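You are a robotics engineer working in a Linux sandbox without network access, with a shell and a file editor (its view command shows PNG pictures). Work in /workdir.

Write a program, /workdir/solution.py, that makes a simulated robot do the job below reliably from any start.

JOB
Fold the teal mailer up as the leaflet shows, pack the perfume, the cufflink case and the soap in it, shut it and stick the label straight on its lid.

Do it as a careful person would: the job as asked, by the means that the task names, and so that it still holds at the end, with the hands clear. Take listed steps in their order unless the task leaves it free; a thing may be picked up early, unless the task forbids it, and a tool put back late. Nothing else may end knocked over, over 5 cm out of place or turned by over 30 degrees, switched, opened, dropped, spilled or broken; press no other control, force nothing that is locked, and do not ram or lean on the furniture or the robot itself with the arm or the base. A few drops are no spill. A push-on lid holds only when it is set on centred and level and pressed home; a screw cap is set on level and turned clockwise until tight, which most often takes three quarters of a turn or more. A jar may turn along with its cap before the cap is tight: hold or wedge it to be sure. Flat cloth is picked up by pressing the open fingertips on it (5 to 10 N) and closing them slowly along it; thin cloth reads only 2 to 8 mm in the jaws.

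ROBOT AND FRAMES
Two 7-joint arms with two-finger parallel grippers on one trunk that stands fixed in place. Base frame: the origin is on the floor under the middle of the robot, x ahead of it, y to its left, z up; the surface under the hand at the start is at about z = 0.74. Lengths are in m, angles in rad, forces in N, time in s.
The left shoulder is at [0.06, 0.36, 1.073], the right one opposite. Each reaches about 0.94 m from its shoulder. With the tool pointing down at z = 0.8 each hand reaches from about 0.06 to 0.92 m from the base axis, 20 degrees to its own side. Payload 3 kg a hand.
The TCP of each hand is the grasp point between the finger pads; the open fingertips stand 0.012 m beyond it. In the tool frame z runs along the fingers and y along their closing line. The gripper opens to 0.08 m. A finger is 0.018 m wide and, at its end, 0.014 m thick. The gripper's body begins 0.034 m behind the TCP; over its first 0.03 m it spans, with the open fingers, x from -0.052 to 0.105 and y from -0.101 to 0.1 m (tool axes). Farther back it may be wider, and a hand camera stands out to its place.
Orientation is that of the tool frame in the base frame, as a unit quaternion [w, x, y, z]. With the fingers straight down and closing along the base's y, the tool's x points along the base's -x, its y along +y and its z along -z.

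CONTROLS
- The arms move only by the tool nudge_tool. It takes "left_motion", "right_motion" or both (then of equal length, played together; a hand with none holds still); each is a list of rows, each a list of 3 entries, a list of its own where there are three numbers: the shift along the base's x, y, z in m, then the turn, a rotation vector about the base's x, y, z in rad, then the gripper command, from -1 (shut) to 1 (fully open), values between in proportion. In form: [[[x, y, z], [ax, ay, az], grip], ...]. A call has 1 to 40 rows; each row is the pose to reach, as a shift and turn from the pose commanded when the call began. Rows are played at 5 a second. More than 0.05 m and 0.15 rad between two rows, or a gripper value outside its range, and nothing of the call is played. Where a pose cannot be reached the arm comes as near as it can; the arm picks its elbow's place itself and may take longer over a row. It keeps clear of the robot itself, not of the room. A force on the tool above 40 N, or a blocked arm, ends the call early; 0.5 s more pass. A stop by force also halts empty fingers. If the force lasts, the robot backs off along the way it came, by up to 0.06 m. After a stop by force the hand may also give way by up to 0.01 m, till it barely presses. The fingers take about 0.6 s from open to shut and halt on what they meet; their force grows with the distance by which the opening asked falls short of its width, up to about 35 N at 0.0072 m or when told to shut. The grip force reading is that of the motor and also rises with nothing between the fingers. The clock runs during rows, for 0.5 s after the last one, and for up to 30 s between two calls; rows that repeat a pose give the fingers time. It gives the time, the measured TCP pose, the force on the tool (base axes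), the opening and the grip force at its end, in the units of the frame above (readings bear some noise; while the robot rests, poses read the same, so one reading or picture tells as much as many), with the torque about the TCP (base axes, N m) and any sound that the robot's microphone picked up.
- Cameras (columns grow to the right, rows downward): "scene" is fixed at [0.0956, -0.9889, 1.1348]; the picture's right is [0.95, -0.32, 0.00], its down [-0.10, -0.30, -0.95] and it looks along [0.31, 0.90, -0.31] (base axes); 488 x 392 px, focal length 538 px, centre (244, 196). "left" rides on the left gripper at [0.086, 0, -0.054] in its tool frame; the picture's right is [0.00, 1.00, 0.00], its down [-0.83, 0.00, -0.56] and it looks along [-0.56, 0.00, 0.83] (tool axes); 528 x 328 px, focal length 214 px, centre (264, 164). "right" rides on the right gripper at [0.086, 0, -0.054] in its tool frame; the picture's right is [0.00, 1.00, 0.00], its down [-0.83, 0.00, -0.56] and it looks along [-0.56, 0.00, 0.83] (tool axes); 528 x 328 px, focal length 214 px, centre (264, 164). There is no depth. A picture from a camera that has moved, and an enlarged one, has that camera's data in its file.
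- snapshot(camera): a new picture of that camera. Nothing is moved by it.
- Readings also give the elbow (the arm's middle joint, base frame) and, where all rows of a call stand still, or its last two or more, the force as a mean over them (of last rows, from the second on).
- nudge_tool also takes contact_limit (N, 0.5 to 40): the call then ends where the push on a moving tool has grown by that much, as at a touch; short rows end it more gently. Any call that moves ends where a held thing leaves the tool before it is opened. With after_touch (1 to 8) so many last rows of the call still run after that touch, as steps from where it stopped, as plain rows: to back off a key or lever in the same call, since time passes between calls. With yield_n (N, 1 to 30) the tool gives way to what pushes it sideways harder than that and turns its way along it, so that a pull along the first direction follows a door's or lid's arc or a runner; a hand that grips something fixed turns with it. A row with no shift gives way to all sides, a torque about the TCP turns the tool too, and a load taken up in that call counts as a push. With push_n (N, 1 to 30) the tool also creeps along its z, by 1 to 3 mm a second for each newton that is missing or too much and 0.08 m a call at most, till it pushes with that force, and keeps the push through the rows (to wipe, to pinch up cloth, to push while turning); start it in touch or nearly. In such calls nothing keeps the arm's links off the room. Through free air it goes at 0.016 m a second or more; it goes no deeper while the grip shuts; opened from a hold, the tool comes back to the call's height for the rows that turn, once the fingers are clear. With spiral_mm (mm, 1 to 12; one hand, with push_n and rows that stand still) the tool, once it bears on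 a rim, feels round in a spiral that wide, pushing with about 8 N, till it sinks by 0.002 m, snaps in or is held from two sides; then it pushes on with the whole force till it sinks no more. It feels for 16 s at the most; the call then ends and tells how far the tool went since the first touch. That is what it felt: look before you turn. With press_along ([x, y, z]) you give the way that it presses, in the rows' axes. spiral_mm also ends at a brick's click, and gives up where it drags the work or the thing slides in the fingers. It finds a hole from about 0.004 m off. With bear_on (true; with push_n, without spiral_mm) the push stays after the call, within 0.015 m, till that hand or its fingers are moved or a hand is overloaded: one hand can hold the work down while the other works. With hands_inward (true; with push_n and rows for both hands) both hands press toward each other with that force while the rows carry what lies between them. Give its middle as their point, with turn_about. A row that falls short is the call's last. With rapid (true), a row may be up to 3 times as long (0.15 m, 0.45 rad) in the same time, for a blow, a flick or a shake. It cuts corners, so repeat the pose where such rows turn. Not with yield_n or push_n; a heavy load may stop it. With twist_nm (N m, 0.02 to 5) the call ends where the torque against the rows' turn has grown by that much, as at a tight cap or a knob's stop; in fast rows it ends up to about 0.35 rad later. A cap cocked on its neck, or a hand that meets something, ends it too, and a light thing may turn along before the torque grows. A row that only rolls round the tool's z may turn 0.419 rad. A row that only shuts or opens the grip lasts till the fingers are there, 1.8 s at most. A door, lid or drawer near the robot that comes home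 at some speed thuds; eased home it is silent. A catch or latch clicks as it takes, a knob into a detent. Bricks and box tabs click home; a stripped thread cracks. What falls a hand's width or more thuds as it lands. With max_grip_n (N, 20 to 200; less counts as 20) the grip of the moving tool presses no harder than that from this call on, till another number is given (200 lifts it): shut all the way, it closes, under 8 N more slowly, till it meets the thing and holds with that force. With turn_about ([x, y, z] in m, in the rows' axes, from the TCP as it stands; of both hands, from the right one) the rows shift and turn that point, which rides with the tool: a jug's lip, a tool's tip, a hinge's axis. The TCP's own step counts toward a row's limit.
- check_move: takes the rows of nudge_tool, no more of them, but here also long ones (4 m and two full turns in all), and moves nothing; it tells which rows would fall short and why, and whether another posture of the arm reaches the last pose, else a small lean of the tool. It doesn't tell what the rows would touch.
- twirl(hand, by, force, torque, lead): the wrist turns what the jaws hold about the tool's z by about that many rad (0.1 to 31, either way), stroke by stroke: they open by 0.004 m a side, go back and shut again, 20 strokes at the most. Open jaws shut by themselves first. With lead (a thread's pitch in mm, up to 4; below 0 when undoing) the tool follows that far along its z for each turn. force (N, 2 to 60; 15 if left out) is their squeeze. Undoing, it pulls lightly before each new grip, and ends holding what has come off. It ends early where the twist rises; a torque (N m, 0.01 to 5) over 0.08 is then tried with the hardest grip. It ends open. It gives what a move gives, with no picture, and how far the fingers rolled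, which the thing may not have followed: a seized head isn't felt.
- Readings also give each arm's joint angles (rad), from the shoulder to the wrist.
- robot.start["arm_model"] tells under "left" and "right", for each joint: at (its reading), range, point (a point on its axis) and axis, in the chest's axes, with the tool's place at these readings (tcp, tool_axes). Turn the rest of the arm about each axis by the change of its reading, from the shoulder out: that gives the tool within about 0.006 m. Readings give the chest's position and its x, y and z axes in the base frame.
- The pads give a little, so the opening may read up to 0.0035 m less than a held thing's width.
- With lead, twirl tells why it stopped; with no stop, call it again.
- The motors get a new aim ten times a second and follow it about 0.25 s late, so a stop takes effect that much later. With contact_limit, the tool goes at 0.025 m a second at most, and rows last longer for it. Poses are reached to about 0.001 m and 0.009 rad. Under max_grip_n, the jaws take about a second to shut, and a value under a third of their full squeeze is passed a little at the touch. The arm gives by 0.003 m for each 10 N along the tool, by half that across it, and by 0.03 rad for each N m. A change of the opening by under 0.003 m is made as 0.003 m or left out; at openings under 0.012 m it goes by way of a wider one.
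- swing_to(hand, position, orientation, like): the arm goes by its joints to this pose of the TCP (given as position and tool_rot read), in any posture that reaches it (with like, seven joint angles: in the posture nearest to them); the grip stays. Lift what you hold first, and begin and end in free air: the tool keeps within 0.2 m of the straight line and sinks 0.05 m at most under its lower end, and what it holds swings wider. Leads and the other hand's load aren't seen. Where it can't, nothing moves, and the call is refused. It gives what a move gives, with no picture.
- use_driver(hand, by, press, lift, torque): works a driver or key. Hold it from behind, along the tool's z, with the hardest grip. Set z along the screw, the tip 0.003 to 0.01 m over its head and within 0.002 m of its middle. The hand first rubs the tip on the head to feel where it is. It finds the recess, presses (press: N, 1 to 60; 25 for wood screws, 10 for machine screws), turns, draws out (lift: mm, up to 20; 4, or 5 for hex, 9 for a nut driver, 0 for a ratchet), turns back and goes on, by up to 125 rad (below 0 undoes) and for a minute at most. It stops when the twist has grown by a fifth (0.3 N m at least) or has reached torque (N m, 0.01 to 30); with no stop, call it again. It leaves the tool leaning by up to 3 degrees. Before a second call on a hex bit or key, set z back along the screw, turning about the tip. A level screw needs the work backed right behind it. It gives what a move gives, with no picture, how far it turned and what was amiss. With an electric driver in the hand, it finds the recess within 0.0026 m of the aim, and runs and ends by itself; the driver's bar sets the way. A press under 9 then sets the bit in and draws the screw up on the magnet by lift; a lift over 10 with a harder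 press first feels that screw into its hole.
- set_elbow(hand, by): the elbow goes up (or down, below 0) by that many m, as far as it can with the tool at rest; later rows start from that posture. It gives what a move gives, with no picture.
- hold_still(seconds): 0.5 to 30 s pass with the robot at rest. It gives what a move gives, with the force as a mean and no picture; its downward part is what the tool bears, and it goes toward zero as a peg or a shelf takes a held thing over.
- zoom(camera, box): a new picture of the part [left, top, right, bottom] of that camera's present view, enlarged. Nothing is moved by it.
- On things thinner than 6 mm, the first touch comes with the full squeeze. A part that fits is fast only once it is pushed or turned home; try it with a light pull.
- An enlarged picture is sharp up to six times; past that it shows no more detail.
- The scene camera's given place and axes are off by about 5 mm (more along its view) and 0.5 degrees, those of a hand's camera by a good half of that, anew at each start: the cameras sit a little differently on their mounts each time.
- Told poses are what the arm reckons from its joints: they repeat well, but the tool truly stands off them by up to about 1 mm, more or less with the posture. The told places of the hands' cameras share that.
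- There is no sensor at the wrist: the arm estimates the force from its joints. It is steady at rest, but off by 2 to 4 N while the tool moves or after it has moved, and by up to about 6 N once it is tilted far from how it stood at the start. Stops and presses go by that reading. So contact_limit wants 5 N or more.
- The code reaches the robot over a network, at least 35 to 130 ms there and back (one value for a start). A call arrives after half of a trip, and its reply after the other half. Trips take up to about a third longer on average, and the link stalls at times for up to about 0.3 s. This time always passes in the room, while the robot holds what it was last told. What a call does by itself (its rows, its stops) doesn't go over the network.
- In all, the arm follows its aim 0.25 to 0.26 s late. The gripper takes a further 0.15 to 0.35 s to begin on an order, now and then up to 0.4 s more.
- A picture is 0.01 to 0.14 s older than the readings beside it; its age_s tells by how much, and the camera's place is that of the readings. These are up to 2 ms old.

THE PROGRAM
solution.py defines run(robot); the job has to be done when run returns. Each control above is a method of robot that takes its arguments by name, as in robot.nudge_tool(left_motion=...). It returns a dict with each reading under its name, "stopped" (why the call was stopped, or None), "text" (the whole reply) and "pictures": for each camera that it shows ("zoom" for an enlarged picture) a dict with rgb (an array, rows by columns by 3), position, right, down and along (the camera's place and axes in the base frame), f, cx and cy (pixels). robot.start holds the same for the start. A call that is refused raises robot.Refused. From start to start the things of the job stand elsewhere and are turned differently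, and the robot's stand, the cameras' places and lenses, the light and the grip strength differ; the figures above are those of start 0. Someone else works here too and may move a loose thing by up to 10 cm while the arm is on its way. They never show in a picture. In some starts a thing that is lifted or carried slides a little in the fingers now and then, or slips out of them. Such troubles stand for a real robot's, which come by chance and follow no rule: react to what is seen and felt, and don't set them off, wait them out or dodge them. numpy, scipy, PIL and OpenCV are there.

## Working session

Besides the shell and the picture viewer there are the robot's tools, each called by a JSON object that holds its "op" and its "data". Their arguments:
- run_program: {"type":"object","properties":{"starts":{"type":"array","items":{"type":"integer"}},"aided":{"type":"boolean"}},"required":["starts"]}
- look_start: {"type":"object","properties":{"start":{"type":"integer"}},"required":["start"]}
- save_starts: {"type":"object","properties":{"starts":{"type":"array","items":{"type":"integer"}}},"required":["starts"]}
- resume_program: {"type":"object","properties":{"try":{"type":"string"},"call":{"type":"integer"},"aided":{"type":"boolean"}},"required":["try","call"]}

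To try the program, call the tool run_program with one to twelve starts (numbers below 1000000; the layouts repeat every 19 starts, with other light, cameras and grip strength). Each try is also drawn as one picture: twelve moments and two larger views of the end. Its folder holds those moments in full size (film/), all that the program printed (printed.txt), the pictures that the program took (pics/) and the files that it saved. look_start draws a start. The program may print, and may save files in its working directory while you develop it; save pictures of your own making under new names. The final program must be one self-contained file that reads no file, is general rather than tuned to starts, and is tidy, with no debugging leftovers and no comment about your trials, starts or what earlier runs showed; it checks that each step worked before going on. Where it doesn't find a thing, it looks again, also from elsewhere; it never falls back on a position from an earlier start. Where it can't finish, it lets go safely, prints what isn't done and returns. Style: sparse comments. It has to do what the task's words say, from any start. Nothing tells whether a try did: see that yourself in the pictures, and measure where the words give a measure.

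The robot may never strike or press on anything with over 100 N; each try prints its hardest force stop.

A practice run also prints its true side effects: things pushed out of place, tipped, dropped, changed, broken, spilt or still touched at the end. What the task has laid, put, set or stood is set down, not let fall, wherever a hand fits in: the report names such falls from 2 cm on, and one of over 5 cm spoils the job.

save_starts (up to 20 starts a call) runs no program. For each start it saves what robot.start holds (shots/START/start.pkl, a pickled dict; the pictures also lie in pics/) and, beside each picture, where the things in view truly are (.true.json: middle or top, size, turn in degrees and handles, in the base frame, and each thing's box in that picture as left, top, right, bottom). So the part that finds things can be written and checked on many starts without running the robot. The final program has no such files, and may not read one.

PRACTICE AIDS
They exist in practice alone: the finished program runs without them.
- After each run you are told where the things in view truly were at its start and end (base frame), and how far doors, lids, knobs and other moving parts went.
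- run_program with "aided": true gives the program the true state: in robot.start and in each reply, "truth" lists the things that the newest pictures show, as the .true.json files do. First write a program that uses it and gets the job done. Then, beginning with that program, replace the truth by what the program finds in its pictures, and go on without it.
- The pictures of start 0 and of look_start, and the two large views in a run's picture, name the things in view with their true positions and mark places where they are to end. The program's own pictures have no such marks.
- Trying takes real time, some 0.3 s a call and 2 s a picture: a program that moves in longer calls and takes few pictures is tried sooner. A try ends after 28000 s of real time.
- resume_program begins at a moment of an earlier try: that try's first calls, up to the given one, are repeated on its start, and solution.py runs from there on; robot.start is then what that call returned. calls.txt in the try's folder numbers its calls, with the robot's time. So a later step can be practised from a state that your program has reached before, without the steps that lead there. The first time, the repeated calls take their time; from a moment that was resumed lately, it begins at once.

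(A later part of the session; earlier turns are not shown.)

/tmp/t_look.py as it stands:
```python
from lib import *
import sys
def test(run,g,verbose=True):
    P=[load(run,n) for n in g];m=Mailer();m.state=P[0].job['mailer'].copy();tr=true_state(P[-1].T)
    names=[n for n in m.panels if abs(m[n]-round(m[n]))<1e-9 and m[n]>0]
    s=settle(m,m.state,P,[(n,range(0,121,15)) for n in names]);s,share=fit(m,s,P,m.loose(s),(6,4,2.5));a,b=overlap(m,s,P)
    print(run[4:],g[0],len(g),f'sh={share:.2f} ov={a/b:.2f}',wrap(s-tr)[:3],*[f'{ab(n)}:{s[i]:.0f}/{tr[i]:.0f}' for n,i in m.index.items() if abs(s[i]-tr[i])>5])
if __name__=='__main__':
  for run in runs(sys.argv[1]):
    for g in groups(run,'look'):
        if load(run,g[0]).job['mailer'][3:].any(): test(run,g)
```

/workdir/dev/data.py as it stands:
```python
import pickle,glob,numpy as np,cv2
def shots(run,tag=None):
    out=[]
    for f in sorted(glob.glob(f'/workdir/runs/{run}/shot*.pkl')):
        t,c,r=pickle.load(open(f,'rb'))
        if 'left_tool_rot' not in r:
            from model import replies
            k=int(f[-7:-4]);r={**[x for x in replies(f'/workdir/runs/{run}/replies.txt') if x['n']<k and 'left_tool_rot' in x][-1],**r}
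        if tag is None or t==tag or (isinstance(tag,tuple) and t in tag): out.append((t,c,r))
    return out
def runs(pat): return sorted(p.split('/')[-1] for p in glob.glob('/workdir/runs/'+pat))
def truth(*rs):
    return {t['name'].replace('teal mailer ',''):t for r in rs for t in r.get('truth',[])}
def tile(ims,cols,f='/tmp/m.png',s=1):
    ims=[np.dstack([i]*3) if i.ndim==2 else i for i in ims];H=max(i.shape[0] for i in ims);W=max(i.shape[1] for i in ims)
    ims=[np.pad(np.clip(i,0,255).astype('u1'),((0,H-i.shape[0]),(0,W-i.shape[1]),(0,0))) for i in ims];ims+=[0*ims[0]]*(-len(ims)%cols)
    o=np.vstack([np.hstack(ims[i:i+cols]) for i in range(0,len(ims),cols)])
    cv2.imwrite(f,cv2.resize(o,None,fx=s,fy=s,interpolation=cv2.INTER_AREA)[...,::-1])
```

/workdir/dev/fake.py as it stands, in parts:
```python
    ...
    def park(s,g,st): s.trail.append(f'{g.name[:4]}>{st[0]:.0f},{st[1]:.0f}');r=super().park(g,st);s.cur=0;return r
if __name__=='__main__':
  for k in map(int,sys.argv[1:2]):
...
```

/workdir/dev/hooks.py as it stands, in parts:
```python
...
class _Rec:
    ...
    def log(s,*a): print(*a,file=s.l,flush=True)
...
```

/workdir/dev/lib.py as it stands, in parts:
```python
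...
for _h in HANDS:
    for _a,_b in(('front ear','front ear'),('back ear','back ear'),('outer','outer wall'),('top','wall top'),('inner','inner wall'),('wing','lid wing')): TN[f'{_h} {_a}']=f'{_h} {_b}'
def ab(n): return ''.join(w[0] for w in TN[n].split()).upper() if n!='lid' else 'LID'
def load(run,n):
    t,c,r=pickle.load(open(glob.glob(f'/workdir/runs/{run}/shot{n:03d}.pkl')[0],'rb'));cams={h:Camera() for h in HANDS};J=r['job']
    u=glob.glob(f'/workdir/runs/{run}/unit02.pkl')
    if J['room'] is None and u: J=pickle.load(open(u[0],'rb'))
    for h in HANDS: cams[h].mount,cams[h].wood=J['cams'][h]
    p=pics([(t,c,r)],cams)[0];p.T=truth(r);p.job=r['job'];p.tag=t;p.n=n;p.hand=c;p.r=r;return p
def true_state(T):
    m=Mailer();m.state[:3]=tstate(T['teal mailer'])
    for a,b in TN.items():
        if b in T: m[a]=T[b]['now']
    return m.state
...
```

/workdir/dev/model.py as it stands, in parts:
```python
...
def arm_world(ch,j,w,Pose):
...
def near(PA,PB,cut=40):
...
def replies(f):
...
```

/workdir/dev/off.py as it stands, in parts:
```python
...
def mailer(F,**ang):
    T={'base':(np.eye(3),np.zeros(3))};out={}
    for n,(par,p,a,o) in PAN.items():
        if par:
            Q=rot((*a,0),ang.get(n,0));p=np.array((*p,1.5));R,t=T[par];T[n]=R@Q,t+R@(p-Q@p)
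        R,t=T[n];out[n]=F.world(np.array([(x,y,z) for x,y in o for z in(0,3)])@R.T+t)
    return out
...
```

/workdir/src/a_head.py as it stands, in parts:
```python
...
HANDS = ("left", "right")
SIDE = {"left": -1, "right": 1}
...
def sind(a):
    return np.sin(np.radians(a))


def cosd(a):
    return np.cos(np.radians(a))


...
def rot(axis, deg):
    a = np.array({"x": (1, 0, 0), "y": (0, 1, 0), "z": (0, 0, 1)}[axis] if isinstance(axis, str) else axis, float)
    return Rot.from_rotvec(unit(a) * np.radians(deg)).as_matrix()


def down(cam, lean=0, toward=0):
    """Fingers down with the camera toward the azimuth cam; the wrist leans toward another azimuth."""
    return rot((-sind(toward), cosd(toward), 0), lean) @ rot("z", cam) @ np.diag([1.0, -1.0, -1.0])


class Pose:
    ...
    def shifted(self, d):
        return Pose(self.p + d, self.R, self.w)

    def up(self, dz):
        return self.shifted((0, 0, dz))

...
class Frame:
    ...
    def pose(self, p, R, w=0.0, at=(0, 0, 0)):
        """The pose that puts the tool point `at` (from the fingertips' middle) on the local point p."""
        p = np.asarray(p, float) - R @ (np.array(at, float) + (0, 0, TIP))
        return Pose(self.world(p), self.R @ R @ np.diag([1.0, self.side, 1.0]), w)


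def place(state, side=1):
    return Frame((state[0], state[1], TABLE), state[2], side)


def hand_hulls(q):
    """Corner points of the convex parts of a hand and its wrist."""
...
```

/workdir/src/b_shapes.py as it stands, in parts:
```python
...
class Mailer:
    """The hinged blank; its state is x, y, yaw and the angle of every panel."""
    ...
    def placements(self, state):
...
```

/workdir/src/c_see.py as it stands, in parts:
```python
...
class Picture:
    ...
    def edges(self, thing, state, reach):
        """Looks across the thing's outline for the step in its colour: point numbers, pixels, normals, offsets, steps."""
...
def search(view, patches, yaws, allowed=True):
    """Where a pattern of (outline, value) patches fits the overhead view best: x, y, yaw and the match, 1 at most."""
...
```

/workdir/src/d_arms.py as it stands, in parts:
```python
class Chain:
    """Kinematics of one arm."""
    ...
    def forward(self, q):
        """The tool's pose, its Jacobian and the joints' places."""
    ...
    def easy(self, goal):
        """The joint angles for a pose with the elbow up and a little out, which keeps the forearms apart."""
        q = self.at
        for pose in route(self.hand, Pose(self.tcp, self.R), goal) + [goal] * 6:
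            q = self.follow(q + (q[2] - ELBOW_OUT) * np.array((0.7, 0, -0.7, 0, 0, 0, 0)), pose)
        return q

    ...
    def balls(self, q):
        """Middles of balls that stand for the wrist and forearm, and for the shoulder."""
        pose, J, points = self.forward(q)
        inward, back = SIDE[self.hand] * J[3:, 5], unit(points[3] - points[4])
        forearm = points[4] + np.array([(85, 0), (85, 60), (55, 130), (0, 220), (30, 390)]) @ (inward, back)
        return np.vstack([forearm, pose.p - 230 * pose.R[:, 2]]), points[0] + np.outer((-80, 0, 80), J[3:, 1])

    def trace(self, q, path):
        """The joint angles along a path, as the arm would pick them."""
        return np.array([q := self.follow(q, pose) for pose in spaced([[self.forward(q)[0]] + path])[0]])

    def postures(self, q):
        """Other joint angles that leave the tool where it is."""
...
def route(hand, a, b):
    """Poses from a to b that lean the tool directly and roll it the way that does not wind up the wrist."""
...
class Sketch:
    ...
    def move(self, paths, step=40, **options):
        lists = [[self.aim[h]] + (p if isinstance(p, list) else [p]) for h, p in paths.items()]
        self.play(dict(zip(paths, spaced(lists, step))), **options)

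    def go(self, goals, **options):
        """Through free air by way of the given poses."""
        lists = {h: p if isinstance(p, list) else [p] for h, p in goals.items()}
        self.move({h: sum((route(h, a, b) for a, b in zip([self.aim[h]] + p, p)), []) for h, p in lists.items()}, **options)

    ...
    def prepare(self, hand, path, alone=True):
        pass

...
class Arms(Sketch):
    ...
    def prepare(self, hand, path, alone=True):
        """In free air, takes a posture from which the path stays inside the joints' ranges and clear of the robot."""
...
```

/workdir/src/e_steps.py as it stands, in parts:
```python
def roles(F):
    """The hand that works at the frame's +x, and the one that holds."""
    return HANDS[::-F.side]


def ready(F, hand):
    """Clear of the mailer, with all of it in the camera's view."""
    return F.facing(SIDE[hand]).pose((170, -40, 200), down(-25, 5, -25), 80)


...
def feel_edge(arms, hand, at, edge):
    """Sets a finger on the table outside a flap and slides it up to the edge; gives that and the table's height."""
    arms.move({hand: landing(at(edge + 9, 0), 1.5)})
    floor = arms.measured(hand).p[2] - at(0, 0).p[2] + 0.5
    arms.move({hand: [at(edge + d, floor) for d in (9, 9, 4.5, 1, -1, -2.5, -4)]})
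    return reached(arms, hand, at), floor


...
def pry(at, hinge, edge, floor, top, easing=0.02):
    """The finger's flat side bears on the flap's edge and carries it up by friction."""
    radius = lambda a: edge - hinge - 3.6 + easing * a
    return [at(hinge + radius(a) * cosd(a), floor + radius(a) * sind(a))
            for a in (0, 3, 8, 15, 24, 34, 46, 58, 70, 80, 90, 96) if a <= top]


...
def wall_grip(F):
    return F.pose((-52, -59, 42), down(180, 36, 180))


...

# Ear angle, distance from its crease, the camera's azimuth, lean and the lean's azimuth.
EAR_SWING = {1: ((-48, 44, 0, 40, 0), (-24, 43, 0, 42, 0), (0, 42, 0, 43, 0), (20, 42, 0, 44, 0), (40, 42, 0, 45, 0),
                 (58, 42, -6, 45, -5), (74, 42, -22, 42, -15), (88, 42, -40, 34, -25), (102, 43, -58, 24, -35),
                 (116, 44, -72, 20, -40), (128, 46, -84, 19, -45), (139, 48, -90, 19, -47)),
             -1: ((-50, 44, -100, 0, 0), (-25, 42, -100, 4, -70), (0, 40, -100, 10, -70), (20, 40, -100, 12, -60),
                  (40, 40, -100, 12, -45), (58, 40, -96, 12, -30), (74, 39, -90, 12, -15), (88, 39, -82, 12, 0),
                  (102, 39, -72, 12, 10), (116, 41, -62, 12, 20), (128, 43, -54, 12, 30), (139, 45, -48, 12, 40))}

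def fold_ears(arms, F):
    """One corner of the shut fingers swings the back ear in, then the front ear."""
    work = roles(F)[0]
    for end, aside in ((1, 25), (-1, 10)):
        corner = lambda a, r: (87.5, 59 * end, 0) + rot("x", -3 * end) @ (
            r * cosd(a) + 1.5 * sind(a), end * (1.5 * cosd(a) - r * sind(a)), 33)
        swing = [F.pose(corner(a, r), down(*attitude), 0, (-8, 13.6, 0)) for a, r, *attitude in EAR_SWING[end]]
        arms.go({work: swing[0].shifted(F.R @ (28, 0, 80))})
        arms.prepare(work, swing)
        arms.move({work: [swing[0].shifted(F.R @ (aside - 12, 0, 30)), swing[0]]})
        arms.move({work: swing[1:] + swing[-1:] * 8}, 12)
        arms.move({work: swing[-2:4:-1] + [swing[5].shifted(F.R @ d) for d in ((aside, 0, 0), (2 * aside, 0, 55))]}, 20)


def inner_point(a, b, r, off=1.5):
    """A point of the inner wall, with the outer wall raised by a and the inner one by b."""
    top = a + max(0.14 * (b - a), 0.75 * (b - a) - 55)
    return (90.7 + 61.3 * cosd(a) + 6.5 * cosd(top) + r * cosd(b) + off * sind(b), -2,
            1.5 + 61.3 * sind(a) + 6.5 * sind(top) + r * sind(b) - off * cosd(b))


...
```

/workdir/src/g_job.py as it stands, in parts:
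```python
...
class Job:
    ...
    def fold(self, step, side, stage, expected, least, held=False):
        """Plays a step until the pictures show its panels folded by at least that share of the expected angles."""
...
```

```bash
cd /workdir; ./ed <<'E'
@@ e_steps
def lift_back(arms, F):
    """Pries up a wing of the lid, gets under it and gives the back wall its first fold."""
=>
def lift_back(arms, F, raised=False):
    """Pries up a wing of the lid unless it is raised, gets under it and gives the back wall its first fold."""
@@ e_steps
    arms.go({work: at(140, 70), hold: weight.up(60)})
=>
    swing = [q.shifted(F.R @ (-max(i, 9 * raised), 0, 0)) for i, q in enumerate(swing)]
    arms.go({work: at(140 + 30 * raised, 70), hold: weight.up(60)})
@@ e_steps
    arms.move({work: pry(at, 80, *feel_edge(arms, work, at, 131.3), 58) + wedge[:2]})
=>
    if raised:
        arms.move({work: [q.shifted(F.R @ (x, 0, 0)) for q, x in zip(wedge, (85, 25))]})
    else:
        arms.move({work: pry(at, 80, *feel_edge(arms, work, at, 131.3), 58) + wedge[:2]})
E
sed -i 's/at(140 + 30 \* raised, 70)/at(140 + 85 * raised, 70)/' src/e_steps.py
./lg 074_start9 11 13 230 | head -24
```

```text
#### unit 11 fold_ears call 158
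161 331s pinch_wall+5   FW=90 
162 333s pinch_wall+6 lF=-4,-0,8  mailer=500,46,742,-90,0 LID=1 
  >look 499,45,-90 share=0.87 ov=0.89 err=-1.0,-0.6,0.1
170 349s fold_ears+10 lF=-0,7,6  mailer=512,60,742,-80,0 RBE=56 !! the right forearm leant on something, up to 15 N
171 350s fold_ears+11   mailer=508,59,742,-83,0 !! the right forearm leant on something, up to 18 N | stopped in row 2 (right hand): the arm was blocked; the commanded pose is now the measured one
  !! Stopped stopped in row 2 (right hand): the arm was blocked; the commanded pose
172 354s withdraw+8   mailer=510,61,741,-84,0 !! the right forearm leant on something, up to 7 N
173 357s withdraw+8   !! right hand out of reach, approached as far as the arm can: row 14 (row 14: joint 5, 6 at its end (1 is at the 
174 359s withdraw+8   !! right hand out of reach, approached as far as the arm can: row 4 (row 4: joint 5, 6 at its end (1 is at the sh
  !! Cramped out of reach
175 359s look+8   !! right hand out of reach, approached as far as the arm can: row 1 (row 1: joint 5, 6 at its end (1 is at the sh
  !! Cramped out of reach
  >look 509,61,-84 share=0.79 ov=0.88 err=-0.9,0.2,-0.1 RFE:70/-11
#### unit 12 curl_side call 186
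189 383s pinch_wall+6   mailer=500,44,742,-90,0 
  >look 499,44,-90 share=0.82 ov=0.90 err=-0.9,0.0,0.2 RFE:70/-11
197 395s feel_edge+4 lF=-2,5,5  mailer=501,46,742,-90,0 
198 398s curl_side+10   RWT=5 RIW=36 
199 408s curl_side+11 lF=-3,10,1  mailer=501,48,753,-89,7 RBE=61 ROW=18 RWT=78 RIW=1 RFE=-18 
200 410s curl_side+11   mailer=500,45,753,-90,7 RBE=56 RWT=61 RIW=16 
211 426s look+8   RFE=-11 
216 432s look+8   mailer=500,45,751,-90,6 
  !! Trouble the mailer cannot be made out
```

```bash
cd /workdir; sed -n '/^#### unit 11/,/^170 /p' runs/074_start9/log.txt | cut -c1-110; cat > /tmp/p.py <<'E'
from lib import *
import re
d='runs/074_start9';R=dict((int(a),b) for a,b in re.findall(r'== (\d+) \w+\n(.*?)(?=\n== |\Z)',open(d+'/replies.txt').read(),re.S))
S=pickle.load(open(d+'/unit11.pkl','rb'));print(S['room'],S['blocks'][-1])
st=pickle.load(open('shots/12/start.pkl','rb'));c=Chain(st,'right');print(c.range.T,c.point)
np.set_printoptions(precision=2)
for n in range(166,173):
    g=lambda k:np.array(eval(re.search('right_'+k+r': (.*)',R[n])[1]))
    try: q=g('joint angles')
    except: continue
    print(n,q,g('position'),g('elbow'),'wrist',c.forward(q)[2][4].round());print(c.balls(q)[0].round().tolist())
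E
./py /tmp/p.py; cat dev/model.py | head -60
```

```text
#### unit 11 fold_ears call 158
159 327s pinch_wall+3   
160 328s swing_to   
161 331s pinch_wall+5   FW=90 
162 333s pinch_wall+6 lF=-4,-0,8  mailer=500,46,742,-90,0 LID=1 
163 334s look+8 lF=-4,-0,8  
165 336s look+10 lF=-3,-1,8  
167 339s look+11 lF=-3,-0,8  
  >look 499,45,-90 share=0.87 ov=0.89 cpu=0.2 err=-1.0,-0.6,0.1
168 341s fold_ears+7 lF=-4,-0,9  
169 342s fold_ears+9 lF=-4,-1,9  
170 349s fold_ears+10 lF=-0,7,6  mailer=512,60,742,-80,0 RBE=56 !! the right forearm leant on something, up to
(np.float64(348.0), np.float64(600.0), array([804., 248., -96.])) (array([ 532.3, -400.5,  -60. ]), 75, (56, 84, 0))
[[-2.9 -1.7 -2.9  0.1 -2.9 -0.6 -3.6]
 [ 2.9  1.7  2.9  3.   2.9  3.1  2.1]] [[  60.  -360.1 1072.9]
 [  60.  -360.1 1072.9]
 [  58.2 -360.6 1388.9]
 [ 136.5 -334.7 1389.4]
 [ 487.2 -218.9 1255.4]
 [ 487.2 -218.9 1255.4]
 [ 570.8 -191.4 1148.4]]
167 [ 0.22 -0.1   0.3   2.54  0.14  0.63 -0.72] [ 0.46 -0.13  0.95] [ 0.1  -0.33  1.39] wrist [ 371. -178. 1153.]
[[337.0, -100.0, 1158.0], [296.0, -123.0, 1195.0], [259.0, -177.0, 1236.0], [219.0, -261.0, 1289.0], [90.0, -298.0, 1395.0], [451.0, -145.0, 1181.0]]
168 [-0.04  0.5   0.38  2.09  0.96  0.6  -2.12] [ 0.61 -0.11  0.86] [ 0.28 -0.34  1.31] wrist [ 533. -210. 1043.]
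[[577.0, -154.0, 1090.0], [538.0, -174.0, 1131.0], [477.0, -217.0, 1163.0], [391.0, -282.0, 1195.0], [296.0, -318.0, 1329.0], [608.0, -260.0, 1032.0]]
169 [-0.01  0.72  0.41  1.99  1.01  0.47 -2.21] [ 0.61 -0.08  0.78] [ 0.33 -0.33  1.26] wrist [ 537. -177.  968.]
[[588.0, -124.0, 1011.0], [555.0, -147.0, 1056.0], [500.0, -193.0, 1093.0], [419.0, -262.0, 1132.0], [345.0, -310.0, 1274.0], [608.0, -232.0, 952.0]]
170 [ 0.35  0.77  0.43  1.76  2.44 -0.4  -1.9 ] [ 0.52 -0.02  0.78] [ 0.3  -0.23  1.25] wrist [ 494.   11. 1004.]
[[573.0, -18.0, 1017.0], [544.0, -55.0, 1055.0], [482.0, -89.0, 1093.0], [388.0, -126.0, 1140.0], [334.0, -241.0, 1250.0], [463.0, -75.0, 1000.0]]
171 [ 0.33  0.77  0.45  1.78  2.42 -0.4  -1.93] [ 0.52 -0.03  0.78] [ 0.31 -0.24  1.25] wrist [ 492.    8. 1004.]
[[571.0, -20.0, 1017.0], [543.0, -57.0, 1055.0], [482.0, -91.0, 1094.0], [388.0, -129.0, 1141.0], [336.0, -245.0, 1252.0], [462.0, -78.0, 1001.0]]
172 [ 0.33  0.77  0.45  1.78  2.41 -0.4  -1.93] [ 0.52 -0.03  0.78] [ 0.31 -0.24  1.25] wrist [ 491.    9. 1003.]
[[571.0, -19.0, 1017.0], [542.0, -56.0, 1054.0], [481.0, -90.0, 1093.0], [388.0, -129.0, 1140.0], [336.0, -245.0, 1251.0], [462.0, -77.0, 1000.0]]
"""offline shapes + distances"""
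import numpy as np, pickle, re, ast
from scipy.spatial import ConvexHull
def box(x,y,z): return np.array([[a,b,c] for a in x for b in y for c in z],float)
def ring(c,ax,r,n=12):
    ax=np.array(ax,float);u=np.cross(ax,[.3,.5,.8]);u/=np.linalg.norm(u);v=np.cross(ax,u)
    t=np.arange(n)*2*np.pi/n;return np.array(c)+r*(np.cos(t)[:,None]*u+np.sin(t)[:,None]*v)
def cyl(a,b,r,r2=None):
    a,b=np.array(a,float),np.array(b,float);ax=(b-a)/np.linalg.norm(b-a);return np.vstack([ring(a,ax,r),ring(b,ax,r2 or r)])
def hand_parts(w):
    P={}
    for s,n in ((1,'+'),(-1,'-')):
        h=w/2
        P['tip'+n]=np.vstack([box((-5.3,5.3),(s*h,s*(h+13.5)),(0,)),box((-7.8,7.8),(s*h,s*(h+13.5)),(-1,)),box((-8.8,8.8),(s*h,s*(h+13.5)),(-3.5,-18))])
        P['fin'+n]=np.vstack([box((-8.8,8.8),(s*(h+7),s*(h+15)),(-18,)),box((-10.5,10.5),(s*(h+10),s*(h+24.5)),(-35,-47))])
    P['body']=np.vstack([box((-17,17),(-92,92),(-46.5,)),box((-20,20),(-101,101),(-56,)),box((-29,29),(-96,96),(-118,))])
    P['cw']=box((-52,-30),(-16,16),(-58,-98))
    P['cam']=np.array([[x,y,z] for y in(-13,13) for x,z in((90,-61),(109,-83),(88,-97),(73,-75))],float)
    P['stalk']=np.array([[x,y,z] for y in(-6,6) for x,z in((78,-80),(82,-89),(28,-110),(26,-99))],float)
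    P['l7']=cyl((0,0,-125),(0,0,-168),44)
    P['knob']=np.vstack([box((-37,37),(-80,-30),(-133,-165)),box((-22,22),(-92,),(-133,-152))])
    P['cable']=box((-20,8),(40,97),(-118,-138))
    P['l6']=np.vstack([cyl((0,0,-168),(0,0,-285),45),ring((0,0,-302),(0,0,1),30)])
    return P
def hand_world(q,TIP=12.4):
    t=q.p+q.R[:,2]*TIP
    return {k:v@q.R.T+t for k,v in hand_parts(q.w).items()}
def arm_world(ch,j,w,Pose):
    p,R,pts,ax=ch.forward(np.array(j));P=hand_world(Pose(p,R,w))
    W=pts[4];a5=ax[4]*np.sign(ax[4]@(W-pts[3]));a6=ax[5]*-np.sign(ch.point[0,1]);T=p-R[:,2]*207
    P['w6']=np.vstack([ring(W-55*a6,a6,30),ring(W-35*a6,a6,48),ring(W+40*a6,a6,48),ring(T,(T-W)/np.linalg.norm(T-W),43)])
    P['lobe']=np.vstack([ring(W+40*a6,a6,52),ring(W+85*a6,a6,45),ring(W-60*a5+128*a6,a6,25),ring(W-200*a5+50*a6,a5,35)])
    P['fore']=cyl(W-160*a5,W-400*a5,56)
    P['elb']=cyl(pts[3]-90*ax[3],pts[3]+90*ax[3],56)
    P['upper']=cyl(pts[0]-[0,0,330],pts[0]+[0,0,40],70);P['sh']=np.vstack([cyl(pts[0]-95*ax[1],pts[0]+95*ax[1],55),cyl(pts[0]-130*ax[1],pts[0]+130*ax[1],25)])
    P['up2']=cyl(pts[0],pts[2],62)
    return P
def gjk(A,B):
    """distance between hulls (0 if they cross)"""
    from scipy.optimize import nnls
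    S=[A.mean(0)-B.mean(0)];v=S[0]
    for _ in range(40):
        w=A[np.argmin(A@v)]-B[np.argmax(B@v)]
        if v@v-v@w<1e-3*np.sqrt(v@v): break
        S.append(w);Q=np.array(S)
        l=nnls(np.vstack([Q.T,np.full(len(S),1e4)]),[0,0,0,1e4])[0];l/=l.sum()
        v=l@Q;S=[s for s,k in zip(S,l) if k>1e-9]
        if v@v<1e-3: return 0.0
    return float(np.sqrt(v@v))
_D=np.random.RandomState(0).randn(600,3);_D/=np.linalg.norm(_D,axis=1)[:,None]
def depth(A,B):
    N=np.vstack([_D,ConvexHull(A).equations[:,:3],-ConvexHull(B).equations[:,:3]])
    return float(((A@N.T).max(0)-(B@N.T).min(0)).min())
def near(PA,PB,cut=40):
    out=[]
    sb={k:(v.mean(0),np.linalg.norm(v-v.mean(0),axis=1).max()) for k,v in PB.items()}
    for a,A in PA.items():
        ca=A.mean(0);ra=np.linalg.norm(A-ca,axis=1).max()
        for b,B in PB.items():
            v=ca-sb[b][0];n=np.linalg.norm(v)
```

```bash
cd /workdir; cat > /tmp/p.py <<'E'
from lib import *
import re
st=pickle.load(open('shots/12/start.pkl','rb'));C={h:Chain(st,h) for h in HANDS}
np.set_printoptions(precision=2)
for run,un,hand in [(r,u,h) for r in(9,16,13,2,18) for u,h in((11,'right'),(8,'left'))]:
    d=f'runs/074_start{run}';R=dict((int(a),b) for a,b in re.findall(r'== (\d+) \w+\n(.*?)(?=\n== |\Z)',open(d+'/replies.txt').read(),re.S))
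    L=open(d+'/log.txt').read().split(f'#### unit {un} ')[1];n=int(re.search(r'(\d+) \d+s fold_ears\+7',L)[1]);ms=eval(re.findall(r'>look (\S+)',L.split('fold_ears+7')[0])[-1])
    J=lambda n,h:np.array(eval(re.search(h+r'_joint angles: (.*)',R[n])[1]))
    F=place(ms,SIDE[hand]);end=1;c=C[hand];oth=roles(F)[1]
    corner = lambda a, r: (87.5, 59 * end, 0) + rot("x", -3 * end) @ (r * cosd(a) + 1.5 * sind(a), end * (1.5 * cosd(a) - r * sind(a)), 33)
    path = [F.pose(corner(a, r), down(*attitude), 0, (-8, 13.6, 0)) for a, r, *attitude in EAR_SWING[end]]
    now=J(n,hand);other=[C[oth].balls(J(n,oth))[0]]
    def gap(q):
        f,s=c.balls(q);return np.linalg.norm(f[:,None]-np.vstack([s,*other]),axis=-1).min()-110
    n2=int(re.search(r'(\d+) \d+s fold_ears\+10',L)[1])
    print(run,hand,ms,'swung' if n2-n>2 else '',J(n2,hand))
    o=''
    for q in sorted([now]+list(c.postures(now)),key=lambda q:q[2])[1:8]:
        Q=c.trace(q,path);o+=f'[q3 {q[2]:.2f} j5 {np.abs(Q[:,4]).max():.1f} j6 {Q[:,5].min():.2f} g{min(map(gap,Q[::-4])):.0f}]'
    print('   ',o)
E
./py /tmp/p.py
```

```text
9 right (499, 45, -90)  [ 0.35  0.77  0.43  1.76  2.44 -0.4  -1.9 ]
    [q3 -0.55 j5 1.9 j6 0.18 g-4][q3 -0.32 j5 1.9 j6 0.08 g2][q3 -0.08 j5 1.9 j6 -0.02 g8][q3 0.16 j5 2.0 j6 -0.51 g25][q3 0.38 j5 2.5 j6 -0.40 g74][q3 0.59 j5 1.5 j6 -1.06 g13][q3 0.77 j5 1.6 j6 -0.73 g9]
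9 left (505, 0, -90)  [ 0.23  0.73  0.47  1.87  2.38 -0.35 -1.92]
    [q3 -0.45 j5 1.9 j6 0.13 g-21][q3 -0.21 j5 1.9 j6 0.06 g-17][q3 0.03 j5 1.9 j6 -0.03 g-12][q3 0.26 j5 2.0 j6 -0.45 g34][q3 0.48 j5 2.4 j6 -0.35 g84][q3 0.68 j5 1.5 j6 -0.88 g15][q3 0.84 j5 1.9 j6 -0.47 g28]
16 right (491, -9, -91)  [ 0.21  0.68  0.51  1.99  2.19 -0.33 -1.66]
    [q3 -0.78 j5 2.0 j6 0.22 g-24][q3 -0.56 j5 2.0 j6 0.12 g-23][q3 -0.32 j5 1.9 j6 0.03 g-21][q3 -0.08 j5 1.9 j6 -0.05 g-16][q3 0.16 j5 2.1 j6 -0.34 g37][q3 0.39 j5 2.5 j6 -0.30 g86][q3 0.61 j5 2.8 j6 -0.29 g95]
16 left (491, -11, -90) swung [ 0.3   0.7   0.44  1.9   2.38 -0.33 -1.85]
    [q3 -0.80 j5 2.0 j6 0.25 g-21][q3 -0.57 j5 2.0 j6 0.14 g-20][q3 -0.34 j5 1.9 j6 0.06 g-16][q3 -0.10 j5 1.9 j6 -0.03 g-10][q3 0.14 j5 2.0 j6 -0.42 g22][q3 0.37 j5 2.5 j6 -0.33 g76][q3 0.59 j5 2.7 j6 -0.32 g94]
13 right (445, 126, -90) swung [ 1.09  0.6  -0.16  2.2   0.87  0.03  0.1 ]
    [q3 0.08 j5 2.6 j6 -0.41 g54][q3 0.31 j5 2.9 j6 -0.40 g87][q3 0.54 j5 3.1 j6 -0.39 g101][q3 0.73 j5 1.2 j6 -1.27 g-1][q3 0.87 j5 1.4 j6 -1.00 g-11][q3 0.96 j5 1.7 j6 -0.70 g-10][q3 1.01 j5 1.3 j6 -0.46 g45]
13 left (460, 60, -90) swung [ 0.26  0.55  0.37  2.16  2.39 -0.18 -1.86]
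    [q3 -1.12 j5 2.0 j6 0.39 g-27][q3 -0.93 j5 2.0 j6 0.26 g-26][q3 -0.72 j5 2.0 j6 0.15 g-24][q3 -0.48 j5 2.0 j6 0.05 g-22][q3 -0.24 j5 2.0 j6 -0.07 g-15][q3 -0.00 j5 2.1 j6 -0.17 g26][q3 0.24 j5 2.4 j6 -0.19 g74]
2 right (509, 30, -90) swung [ 0.86  0.58 -0.13  2.2   1.09  0.07 -0.32]
    [q3 -0.65 j5 1.9 j6 0.24 g-14][q3 -0.42 j5 1.9 j6 0.15 g-9][q3 -0.19 j5 1.9 j6 0.06 g-3][q3 0.05 j5 1.9 j6 -0.05 g1][q3 0.28 j5 2.0 j6 -0.48 g38][q3 0.50 j5 2.5 j6 -0.39 g84][q3 0.69 j5 1.6 j6 -0.79 g14]
2 left (460, -5, -90)  [ 0.34  0.63  0.43  2.05  2.22 -0.28 -1.62]
    [q3 -0.89 j5 2.1 j6 0.21 g-22][q3 -0.67 j5 2.0 j6 0.10 g-23][q3 -0.43 j5 2.0 j6 -0.00 g-22][q3 -0.19 j5 2.0 j6 -0.13 g-16][q3 0.05 j5 2.3 j6 -0.26 g39][q3 0.29 j5 2.6 j6 -0.25 g83][q3 0.52 j5 2.9 j6 -0.25 g96]
18 right (474, 116, -90)  [ 1.11  0.64 -0.23  2.14  0.98  0.09 -0.03]
    [q3 0.49 j5 2.9 j6 -0.43 g97][q3 0.68 j5 1.4 j6 -1.12 g3][q3 0.83 j5 1.7 j6 -0.79 g-1][q3 0.93 j5 1.5 j6 -0.42 g44][q3 0.99 j5 1.1 j6 -0.37 g45][q3 1.03 j5 0.9 j6 -0.36 g54][q3 1.06 j5 0.8 j6 -0.35 g69]
18 left (455, -26, -90)  [ 0.43  0.64  0.36  2.    2.36 -0.28 -1.71]
    [q3 -0.89 j5 2.1 j6 0.20 g-17][q3 -0.67 j5 2.1 j6 0.09 g-16][q3 -0.44 j5 2.1 j6 -0.01 g-13][q3 -0.20 j5 2.1 j6 -0.37 g-12][q3 0.04 j5 2.4 j6 -0.28 g45][q3 0.28 j5 2.7 j6 -0.27 g85][q3 0.51 j5 2.9 j6 -0.26 g96]
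```

```bash
cd /workdir; cat > dev/clear.py <<'E'
from lib import *
def dense(parts,n=24):
    t=np.linspace(0,.5,n)[:,None,None,None];return np.vstack([(P*t+P[:,None]*(1-t)).reshape(-1,3) for P in parts])
def pgaps(m,P):
    out={}
    for i,(n,(R,o)) in enumerate(zip(m.panels,m.placements(m.state))):
        L=(P-o)@R;mid,nn=m.sides[i];d=(L@nn.T-(mid*nn).sum(1)).max(1);z=abs(L[:,2]-1.5)-1.5
        g=np.hypot(np.maximum(d,0),np.maximum(z,0)).min();out[n]=g if g>0 else d[z<0].min()
    return out
def mk(state=(0,0,0),**ang):
    m=Mailer();m.state[:3]=state
    for k,v in ang.items(): m[k.replace('_',' ')]=v
    return m
E
cat > /tmp/ear.py <<'E'
from clear import *
import sys
st=pickle.load(open('shots/12/start.pkl','rb'));C={h:Chain(st,h) for h in HANDS}
def path(F,rows,end=1):
    corner = lambda a, r: (87.5, 59 * end, 0) + rot("x", -3 * end) @ (r * cosd(a) + 1.5 * sind(a), end * (1.5 * cosd(a) - r * sind(a)), 33)
    return [F.pose(corner(a, r), down(*attitude), 0, (-8, 13.6, 0)) for a, r, *attitude in rows]
def report(rows):
    F=place((0,0,0));o=''
    for row,q in list(zip(rows,path(F,rows)))[3:]:
        g={}
        for w in(-8,22):
            for k,v in pgaps(mk(front=90,back=90 if row[0]>30 else 80,right_back_ear=row[0],right_wing=w),dense([hand_hulls(q)[i] for i in(0,1,2,3,5,7)])).items(): g[k]=min(v,g.get(k,99))
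        o+=f'{row[0]}:'+','.join(f'{ab(k)}{v:.0f}' for k,v in g.items() if v<12)+' '
    print(o);o=''
    for hand,ms in(('right',(499,45)),('left',(505,0)),('right',(445,126)),('left',(460,60)),('left',(455,-26)),('right',(474,116)),('right',(560,20)),('left',(560,-20))):
        F=place((*ms,-90),SIDE[hand]);p=path(F,rows);c=C[hand];oth=C[roles(F)[1]];other=[oth.balls(oth.easy(wall_grip(F)))[0]]
        Q=c.trace(c.easy(ready(F,hand)),route(hand,ready(F,hand),p[0].up(80))+p)[-35:]
        g=min(np.linalg.norm(c.balls(q)[0][:,None]-np.vstack(other),axis=-1).min()-110 for q in Q)
        o+=f'[j5 {np.abs(Q[:,4]).max():.1f}>{Q[-1,4]:.1f} j6 {Q[:,5].min():.2f} q3 {Q[-1,2]:.1f} g{g:.0f}]'
    print(o)
if __name__=='__main__':
  report(EAR_SWING[1])
  report(EAR_SWING[1][:4]+((40,42,0,45,4),(58,42,-6,45,4),(74,42,-22,42,0),(88,42,-40,32,0),(102,43,-58,20,-5),(116,44,-72,12,-25),(128,46,-84,12,-55),(139,48,-90,14,-65)))
E
./py /tmp/ear.py
```

```text
20:RBE0,RLW9 40:RBE8,RLW3 58:RFE11,RBE10,RIW8,RLW-2 74:RFE4,RBE10,RIW10,RLW-7 88:FW7,RFE10,RBE8,RLW-15 102:RBE5,RLW-23 116:LID7,RBE4,RLW-26 128:LID4,RBE4,RLW-26 139:LID0,RBE4,RLW-26 
[j5 2.7>2.7 j6 -0.38 q3 0.3 g95][j5 2.4>2.4 j6 -0.35 q3 0.4 g83][j5 3.2>3.2 j6 -0.39 q3 -0.1 g101][j5 2.4>2.4 j6 -0.19 q3 0.4 g77][j5 2.8>2.8 j6 -0.27 q3 0.2 g94][j5 1.3>1.3 j6 -1.14 q3 1.3 g5][j5 1.1>1.0 j6 -0.11 q3 -0.2 g-1][j5 1.1>1.0 j6 -0.11 q3 -0.2 g-1]
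20:RBE0,RLW9 40:RBE9,RLW3 58:RBE11,RIW8,RLW-2 74:RBE11,RIW10,RLW-10 88:RBE8,RLW-22 102:LID2,RBE4,RLW-26 116:LID-10,RBE2,RLW-24 128:LID-10,RBE3,RLW-20 139:LID-23,RBE4,RLW-13 
[j5 1.2>0.6 j6 0.14 q3 -0.3 g38][j5 1.2>0.7 j6 0.09 q3 -0.3 g22][j5 1.4>0.6 j6 0.08 q3 -0.4 g69][j5 1.4>0.9 j6 -0.03 q3 -0.1 g-6][j5 1.5>0.8 j6 0.06 q3 -0.3 g32][j5 1.1>0.6 j6 0.10 q3 -0.4 g65][j5 0.8>0.5 j6 0.19 q3 -0.3 g27][j5 0.8>0.5 j6 0.19 q3 -0.3 g27]
```

```bash
cd /workdir; cat > /tmp/ear2.py <<'E'
import sys;sys.path.insert(0,'/tmp')
from ear import *
import model,core0
O={h:core0.Chain(st,h) for h in HANDS}
def rep(rows,e=0):
    o=''
    for hand,ms in(('right',(499,45)),('left',(505,0)),('right',(445,126)),('left',(460,60)),('left',(455,-26)),('right',(560,20)),('left',(470,120))):
        F=place((*ms,-90),SIDE[hand]);p=path(F,rows);c=C[hand];h2=roles(F)[1];oth=C[h2];q2=oth.easy(wall_grip(F))
        if e: q2=min(oth.postures(q2),key=lambda q:abs(q[2]-e))
        Q=c.trace(c.easy(ready(F,hand)),route(hand,ready(F,hand),p[0].up(80))+p)[-35:];B=model.arm_world(O[h2],q2,3,Pose)
        d=min((model.near(model.arm_world(O[hand],q,0,Pose),B,80) or [(80,'','')])[0] for q in Q[::-3])
        m=mk((*ms,-90),front=90,back=90);g=min(min(pgaps(m,dense([A[k] for k in('w6','lobe')],8)).values()) for A in [model.arm_world(O[hand],q,0,Pose) for q in Q[::-2]])
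        o+=f'[j5 {Q[-1,4]:.1f} j6 {Q[:,5].min():.2f} {d[1]}/{d[2]} {d[0]:.0f} lid {g:.0f}]'
    print(o)
rep(EAR_SWING[1])
new=EAR_SWING[1][:4]+((40,42,0,45,4),(58,42,-6,45,4),(74,42,-22,42,0),(88,42,-40,32,0),(102,43,-58,21,-8),(116,44,-72,15,-25),(128,46,-84,16,-40),(139,48,-90,18,-47))
rep(new);rep(new,.9)
E
./py /tmp/ear2.py
```

```text
[j5 2.7 j6 -0.38 body/cw 35 lid -11][j5 2.4 j6 -0.35 body/cw 35 lid -7][j5 3.2 j6 -0.39 body/cw 35 lid -6][j5 2.4 j6 -0.19 w6/lobe 33 lid -7][j5 2.8 j6 -0.27 body/cw 35 lid -12][j5 1.0 j6 -0.11 lobe/lobe 27 lid 59][j5 2.1 j6 -0.16 w6/lobe 30 lid -3]
[j5 0.9 j6 0.04 body/cw 35 lid 58][j5 0.9 j6 0.01 lobe/lobe 28 lid 52][j5 0.9 j6 0.06 body/cw 35 lid 58][j5 1.4 j6 -0.13 lobe/lobe 5 lid 31][j5 1.1 j6 -0.06 lobe/lobe 31 lid 41][j5 0.7 j6 0.10 body/cw 35 lid 59][j5 1.5 j6 -0.12 lobe/lobe 18 lid 28]
[j5 0.9 j6 0.04 body/cw 35 lid 58][j5 0.9 j6 0.01 lobe/lobe 26 lid 52][j5 0.9 j6 0.06 body/cw 35 lid 58][j5 1.4 j6 -0.13 lobe/lobe 7 lid 31][j5 1.1 j6 -0.06 lobe/lobe 33 lid 41][j5 0.7 j6 0.10 body/cw 35 lid 59][j5 1.5 j6 -0.12 lobe/lobe 14 lid 28]
```

```bash
cd /workdir; python3 - <<'E'
import re
s=open('src/e_steps.py').read()
a=s.index('# Ear angle, distance');b=s.index('def inner_point')
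open('dev/old_ears.py','w').write(s[a:b])
s=s[:a]+'''def fold_ears(arms, F):
    """The shut fingers swing each ear half in; then the open ones push both well past square."""
    work = roles(F)[0]
    at = lambda x, y, w=0: F.pose((x, y + 2, 32), down(180, 66), w)
    arc = [(170, 124), (122, 120)] + [(91 + 42 * cosd(a), 74 - 42 * sind(a)) for a in (-28, 0, 28, 55, 78, 78, 78, 55)] + [(170, 30)]
    push = [at(x, 0, w) for x, w in ((150, 46), (92, 46), (80, 50), (70, 60)) + ((64, 71),) * 9 + ((80, 50), (92, 46))]
    arms.go({work: at(190, 60).up(60)})
    arms.prepare(work, [at(122, 120), at(122, -120), at(64, 0)])
    for end in (1, -1):
        arms.move({work: at(170, 124 * end)})
        arms.move({work: [at(x, y * end) for x, y in arc[1:]]}, 16)
    arms.move({work: push}, 12)
    arms.move({work: [at(150, 0, 46), at(190, 0, 46).up(60)]})


'''+s[b:]
s=s.replace("arc = [(170, 124), (122, 120)]","arc = [(122, 120)]").replace("for x, y in arc[1:]]","for x, y in arc]")
open('src/e_steps.py','w').write(s)
E
cat > /tmp/p.py <<'E'
from clear import *
F=place((0,0,0));at = lambda x, y, w=0: F.pose((x, y + 2, 32), down(180, 66), w)
def rep(t,q,**k):
    o=t
    for bw,w in((72,22),(90,22),(90,-8)):
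        g=pgaps(mk(front=90,back=bw,right_wing=w,**k),dense([hand_hulls(q)[i] for i in(0,1,2,3,5,7)]));o+=' | '+','.join(f'{ab(k)}{v:.0f}' for k,v in g.items() if v<10)
    print(o)
rep('in',at(122,120),right_back_ear=-30)
for a in(-28,0,28,55,78): rep(f'b{a}',at(91+42*cosd(a),74-42*sind(a)),right_back_ear=a+10,right_front_ear=-10)
rep('in',at(122,-120),right_front_ear=-30)
for a in(0,55,78): rep(f'f{a}',at(91+42*cosd(a),-74+42*sind(a)),right_back_ear=41,right_front_ear=a)
for x,w,a in((92,46,90),(80,50,110),(70,60,128),(64,71,139)): rep(f'p{x}',at(x,0,w),right_back_ear=a,right_front_ear=a)
E
./py /tmp/p.py
```

```text
in | RBE9 |  | 
b-28 | RBE5 | RBE4 | RBE4
b0 | RBE4,RIW8 | RIW8 | RIW8
b28 | RBE10,RIW5 | RIW5 | RIW5
b55 | RIW5 | RIW5,RLW6 | RIW5
b78 | RFE9,RIW5 | RFE9,RIW5,RLW-10 | RFE9,RIW5
in |  |  | 
f0 | RFE4,RIW6 | RFE4,RIW6 | RFE4,RIW6
f55 | RIW5 | RIW5 | RIW5
f78 | RIW5 | RIW5 | RIW5
p92 | RWT9,RIW5 | RWT9,RIW5 | RWT9,RIW5
p80 | ROW6,RWT5,RIW6 | RBE9,ROW6,RWT5,RIW6 | RBE9,ROW6,RWT5,RIW6
p70 | FW10,RFE5,ROW5,RWT8,RLW8 | FW10,BW6,RFE5,RBE2,ROW5,RWT8,RLW9 | FW10,BW6,RFE5,RBE2,ROW5,RWT8,RLW8
p64 | FW2,RFE-14,RBE7,ROW5,RLW4 | FW2,BW-3,LID9,RFE-14,RBE-12,ROW5,RLW5 | FW2,BW-3,LID9,RFE-14,RBE-12,ROW5,RLW4
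```

```bash
cd /workdir; ./ed <<'E'
@@ e_steps
((150, 46), (92, 46), (80, 50), (70, 60)) + ((64, 71),) * 9 + ((80, 50), (92, 46))]
=>
((150, 80), (150, 80), (112, 80), (92, 46)) + ((64, 44),) * 9 + ((92, 44),)]
@@ e_steps
    arms.move({work: [at(150, 0, 46), at(190, 0, 46).up(60)]})
=>
    arms.move({work: [at(150, 0, 44), at(190, 0, 44).up(60)]})
E
sed -i 's/((92,46,90),(80,50,110),(70,60,128),(64,71,139))/((112,80,45),(92,46,90),(80,44,115),(64,44,139))/' /tmp/p.py; ./py /tmp/p.py | tail -4
```

```text
p112 | RBE8,RIW5 | RIW5 | RIW5
p92 | RWT9,RIW5 | RWT9,RIW5 | RWT9,RIW5
p80 | ROW6,RWT5,RIW6 | ROW6,RWT5,RIW6 | ROW6,RWT5,RIW6
p64 | RFE10,ROW5,RLW4 | BW10,RFE10,RBE7,ROW5,RLW5 | BW10,RFE10,RBE7,ROW5,RLW4
```

```bash
cd /workdir; cat dev/t_look.py; cat > /tmp/p.py <<'E'
from lib import *
import re
m=Mailer()
def support(st,P,name):
    k=list(m.panels).index(name);f=n=0
    for p in P:
        i,u,nn,o,s=p.edges(m,st,2.5);w=m.owner[i]==k;n+=w.sum();f+=(w&(s>.25)&(abs(o)<2)).sum()
    return f'{f}/{n}'
for run in('074_start9','074_start16','074_start13','074_start2','074_start18'):
  for un,h in((8,'left'),(11,'right')):
    L=open(f'runs/{run}/log.txt').read();e=int(re.search(rf'#### unit {un+1} .* call (\d+)',L)[1])
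    ns=[n for n in range(e-5,e+1) if glob.glob(f'runs/{run}/shot{n:03d}.pkl')];P=[load(run,n) for n in ns]
    st=pickle.load(open(f'runs/{run}/unit{un+1:02d}.pkl','rb'))['mailer'];tr=true_state(P[-1].T);o=f'{run[9:]} {h[0]} {len(P)}'
    for name in(h+' front ear',h+' back ear'):
        i=m.index[name];o+=f' | {st[i]:.0f}/{tr[i]:.0f} fit {support(st,P,name)}'
        for a in(-11,20,45): s=st.copy();s[i]=a;o+=f' {a}:{support(s,P,name)}'
    print(o)
E
./py /tmp/p.py
```

```text
from lib import *
import sys
E=[]
def test(run,g,verbose=True):
    P=[load(run,n) for n in g];m=Mailer();m.state=P[0].job['mailer'].copy();tr=true_state(P[-1].T)
    for h in HANDS:
        if tr[m.index[h+' top']]>70: m.lock(h)
    names=[n for n in m.panels if abs(m[n]-round(m[n]))<1e-9 and m[n]>0 and n not in m.fast]
    names=[n for n in names if not(n=='front' and m[n]==90)]
    s=settle(m,m.state,P,[(n,range(int(m[n]),-1,-15)) for n in names]);s,share=fit(m,s,P,m.loose(s),(6,4,2.5));a,b=overlap(m,s,P);E.append([*wrap(s-tr)[:3],share,a/b])
    bad=[f'{ab(n)}:{s[i]:.0f}/{tr[i]:.0f}' for n,i in m.index.items() if abs(s[i]-tr[i])>9 and TN.get(n) in P[-1].T and 'top' not in n]
    if bad or np.abs(E[-1][:3]).max()>2: print(run[9:],g[0],len(g),f'sh={share:.2f} ov={a/b:.2f}',wrap(s-tr)[:3],*bad)
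if __name__=='__main__':
  for run in runs(sys.argv[1]):
    for g in groups(run,'look'):
        if load(run,g[0]).job['mailer'][3:].any(): test(run,g)
  np.set_printoptions(precision=2);print(len(E),'mean',np.mean(E,0),'sd',np.std(E,0),'min',np.min(E,0)[3:])
9 l 2 | 77/78 fit 15/16 -11:5/23 20:7/22 45:4/17 | 72/72 fit 32/37 -11:0/31 20:1/26 45:2/12
9 r 2 | 70/-11 fit 1/8 -11:37/40 20:1/9 45:0/8 | 55/56 fit 11/11 -11:0/19 20:1/12 45:3/10
16 l 2 | 78/79 fit 16/16 -11:6/23 20:6/22 45:2/17 | 72/72 fit 33/37 -11:0/31 20:1/26 45:1/10
16 r 2 | 77/78 fit 16/16 -11:4/22 20:8/24 45:2/18 | 74/73 fit 24/25 -11:1/33 20:4/19 45:2/13
13 l 2 | 78/79 fit 14/14 -11:5/22 20:5/21 45:4/17 | 71/71 fit 31/37 -11:0/31 20:0/26 45:1/10
13 r 2 | 78/80 fit 13/13 -11:4/22 20:4/20 45:2/16 | 76/76 fit 24/26 -11:0/33 20:2/19 45:3/8
2 l 2 | 78/79 fit 14/14 -11:4/22 20:5/21 45:3/17 | 72/71 fit 33/37 -11:0/31 20:0/26 45:1/10
2 r 2 | 79/80 fit 13/13 -11:4/22 20:3/19 45:1/16 | 75/75 fit 25/26 -11:1/33 20:3/19 45:3/8
18 l 2 | 77/79 fit 15/15 -11:6/23 20:5/21 45:2/17 | 72/71 fit 33/37 -11:0/31 20:0/26 45:4/20
18 r 2 | 79/81 fit 13/13 -11:4/22 20:4/20 45:2/16 | 75/75 fit 23/25 -11:1/33 20:2/19 45:2/8
```

```bash
cd /workdir; cat >> src/c_see.py <<'E'


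def recheck(mailer, state, pictures, names):
    """Tries every angle for those of the named panels whose edges are not where the state has them."""
    def backing(s, panel):
        return sum(np.where((step > 0.25) & (np.abs(offset) < 2), 1, -1)[mailer.owner[i] + 3 == panel].sum()
                   for i, _, _, offset, step in (p.edges(mailer, s, 2.5) for p in pictures))

    for k in (mailer.index[name] for name in names):
        if backing(state, k) < 0:
            best = max((np.r_[state[:k], a, state[k + 1:]] for a in range(-20, 100, 5)), key=lambda s: backing(s, k))
            state = best if backing(best, k) > 5 else state
    return state
E
./ed <<'E'
@@ dev/t_look.py
(6,4,2.5));a,b=overlap
=>
(6,4,2.5));s0=s;s=recheck(m,s,P,[n for n in names+['left wing'] if not n.endswith(('top','inner'))]);[print('  re',run[9:],g[0],ab(n),s0[i].round(),s[i],tr[i].round()) for n,i in m.index.items() if s[i]!=s0[i]];a,b=overlap
E
time ./py dev/t_look.py '074_*' | cut -c1-120
```

```text
13 138 4 sh=0.92 ov=0.90 [-0.6  0.6  0.6] BW:81/145
13 426 4 sh=0.76 ov=0.58 [-0.6  0.1 -0. ] LID:111/92
16 171 4 sh=0.92 ov=0.91 [ 0.9 -0.5  0.4] BW:81/145
16 448 4 sh=0.76 ov=0.59 [ 0.9 -0.4  0.3] LID:114/92
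18 120 4 sh=0.90 ov=0.87 [-1.   0.6  0.2] BW:81/145
18 276 4 sh=0.74 ov=0.82 [-1.2 -0.8 -2. ]
18 361 4 sh=0.77 ov=0.67 [-1.5  0.4 -0.2] LIW:101/92
18 376 4 sh=0.79 ov=0.66 [-1.4  0.9 -0.5] LIW:101/92
18 389 4 sh=0.81 ov=0.69 [-1.3 -0.1 -0.3] LIW:101/92
2 136 4 sh=0.90 ov=0.89 [-1.3  1.6 -0.4] BW:81/145
2 243 2 sh=0.88 ov=0.92 [-1.6  2.1  0.1]
2 254 2 sh=0.88 ov=0.89 [-1.5  2.3  0. ]
3 84 2 sh=0.95 ov=0.95 [ 0.1 -2.  -0. ]
3 91 2 sh=0.95 ov=0.95 [ 0.1 -2.2 -0.6]
3 124 4 sh=0.90 ov=0.88 [ 0.5 -1.8 -0.4] BW:81/144
3 186 4 sh=0.86 ov=0.85 [ 1.2 -2.5  0.1] LFE:81/90
3 206 4 sh=0.72 ov=0.87 [-0.1 -1.5 -0.2] FW:99/84 LFE:4/64 LIW:27/70
3 215 4 sh=0.87 ov=0.85 [ 0.4 -1.5 -0.2] LIW:27/70
  re 3 231 LFE 5.0 70.0 77.0
3 231 4 sh=0.84 ov=0.86 [ 0.6 -1.6 -0.7] LIW:28/70
  re 3 240 LFE 5.0 70.0 77.0
3 240 4 sh=0.84 ov=0.86 [ 0.6 -1.7 -0.7] LIW:28/70
  re 3 249 LFE 26.0 80.0 77.0
3 249 4 sh=0.77 ov=0.83 [ 0.6 -1.6 -0.6] LIW:23/70
3 258 4 sh=0.77 ov=0.86 [ 0.8 -1.9 -0.7] LOW:0/16 LIW:32/70
3 277 4 sh=0.69 ov=0.88 [ 0.1 -1.9 -0.6] FW:92/77 LFE:5/75 LIW:28/70
3 286 4 sh=0.68 ov=0.88 [ 0.1 -2.  -0.6] FW:94/77 LFE:4/75 LIW:29/70
  re 3 295 LFE 16.0 0.0 75.0
3 295 4 sh=0.73 ov=0.88 [ 0.9 -2.2 -0.7] FW:90/77 LFE:0/75 LIW:28/70
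3 304 4 sh=0.68 ov=0.88 [ 0.1 -2.1 -0.6] FW:92/77 LFE:5/75 LIW:29/70
4 70 2 sh=0.78 ov=0.91 [1.2 0.7 0. ] LID:12/-0 RLW:-14/0 LLW:-5/9
9 91 4 sh=0.87 ov=0.90 [ 0.1 -0.5 -0.1] BW:81/144
  re 9 179 RFE 71.0 -10.0 -11.0
9 191 2 sh=0.82 ov=0.90 [-0.7  0.   0.1] RFE:70/-11
9 202 4 sh=0.37 ov=0.85 [3.6 6.2 0.9] RFE:54/-18 RIW:49/16 RLW:-32/1
9 212 4 sh=0.44 ov=0.88 [ 2.2 24.9  0.9] RFE:69/-11 RBE:30/56 RIW:37/16 LLW:59/16
124 mean [-0.28  0.34  0.    0.85  0.85] sd [1.01 2.49 0.38 0.09 0.1 ] min [0.37 0.57]
real	0m50.057s
user	0m54.693s
sys	0m1.428s
```

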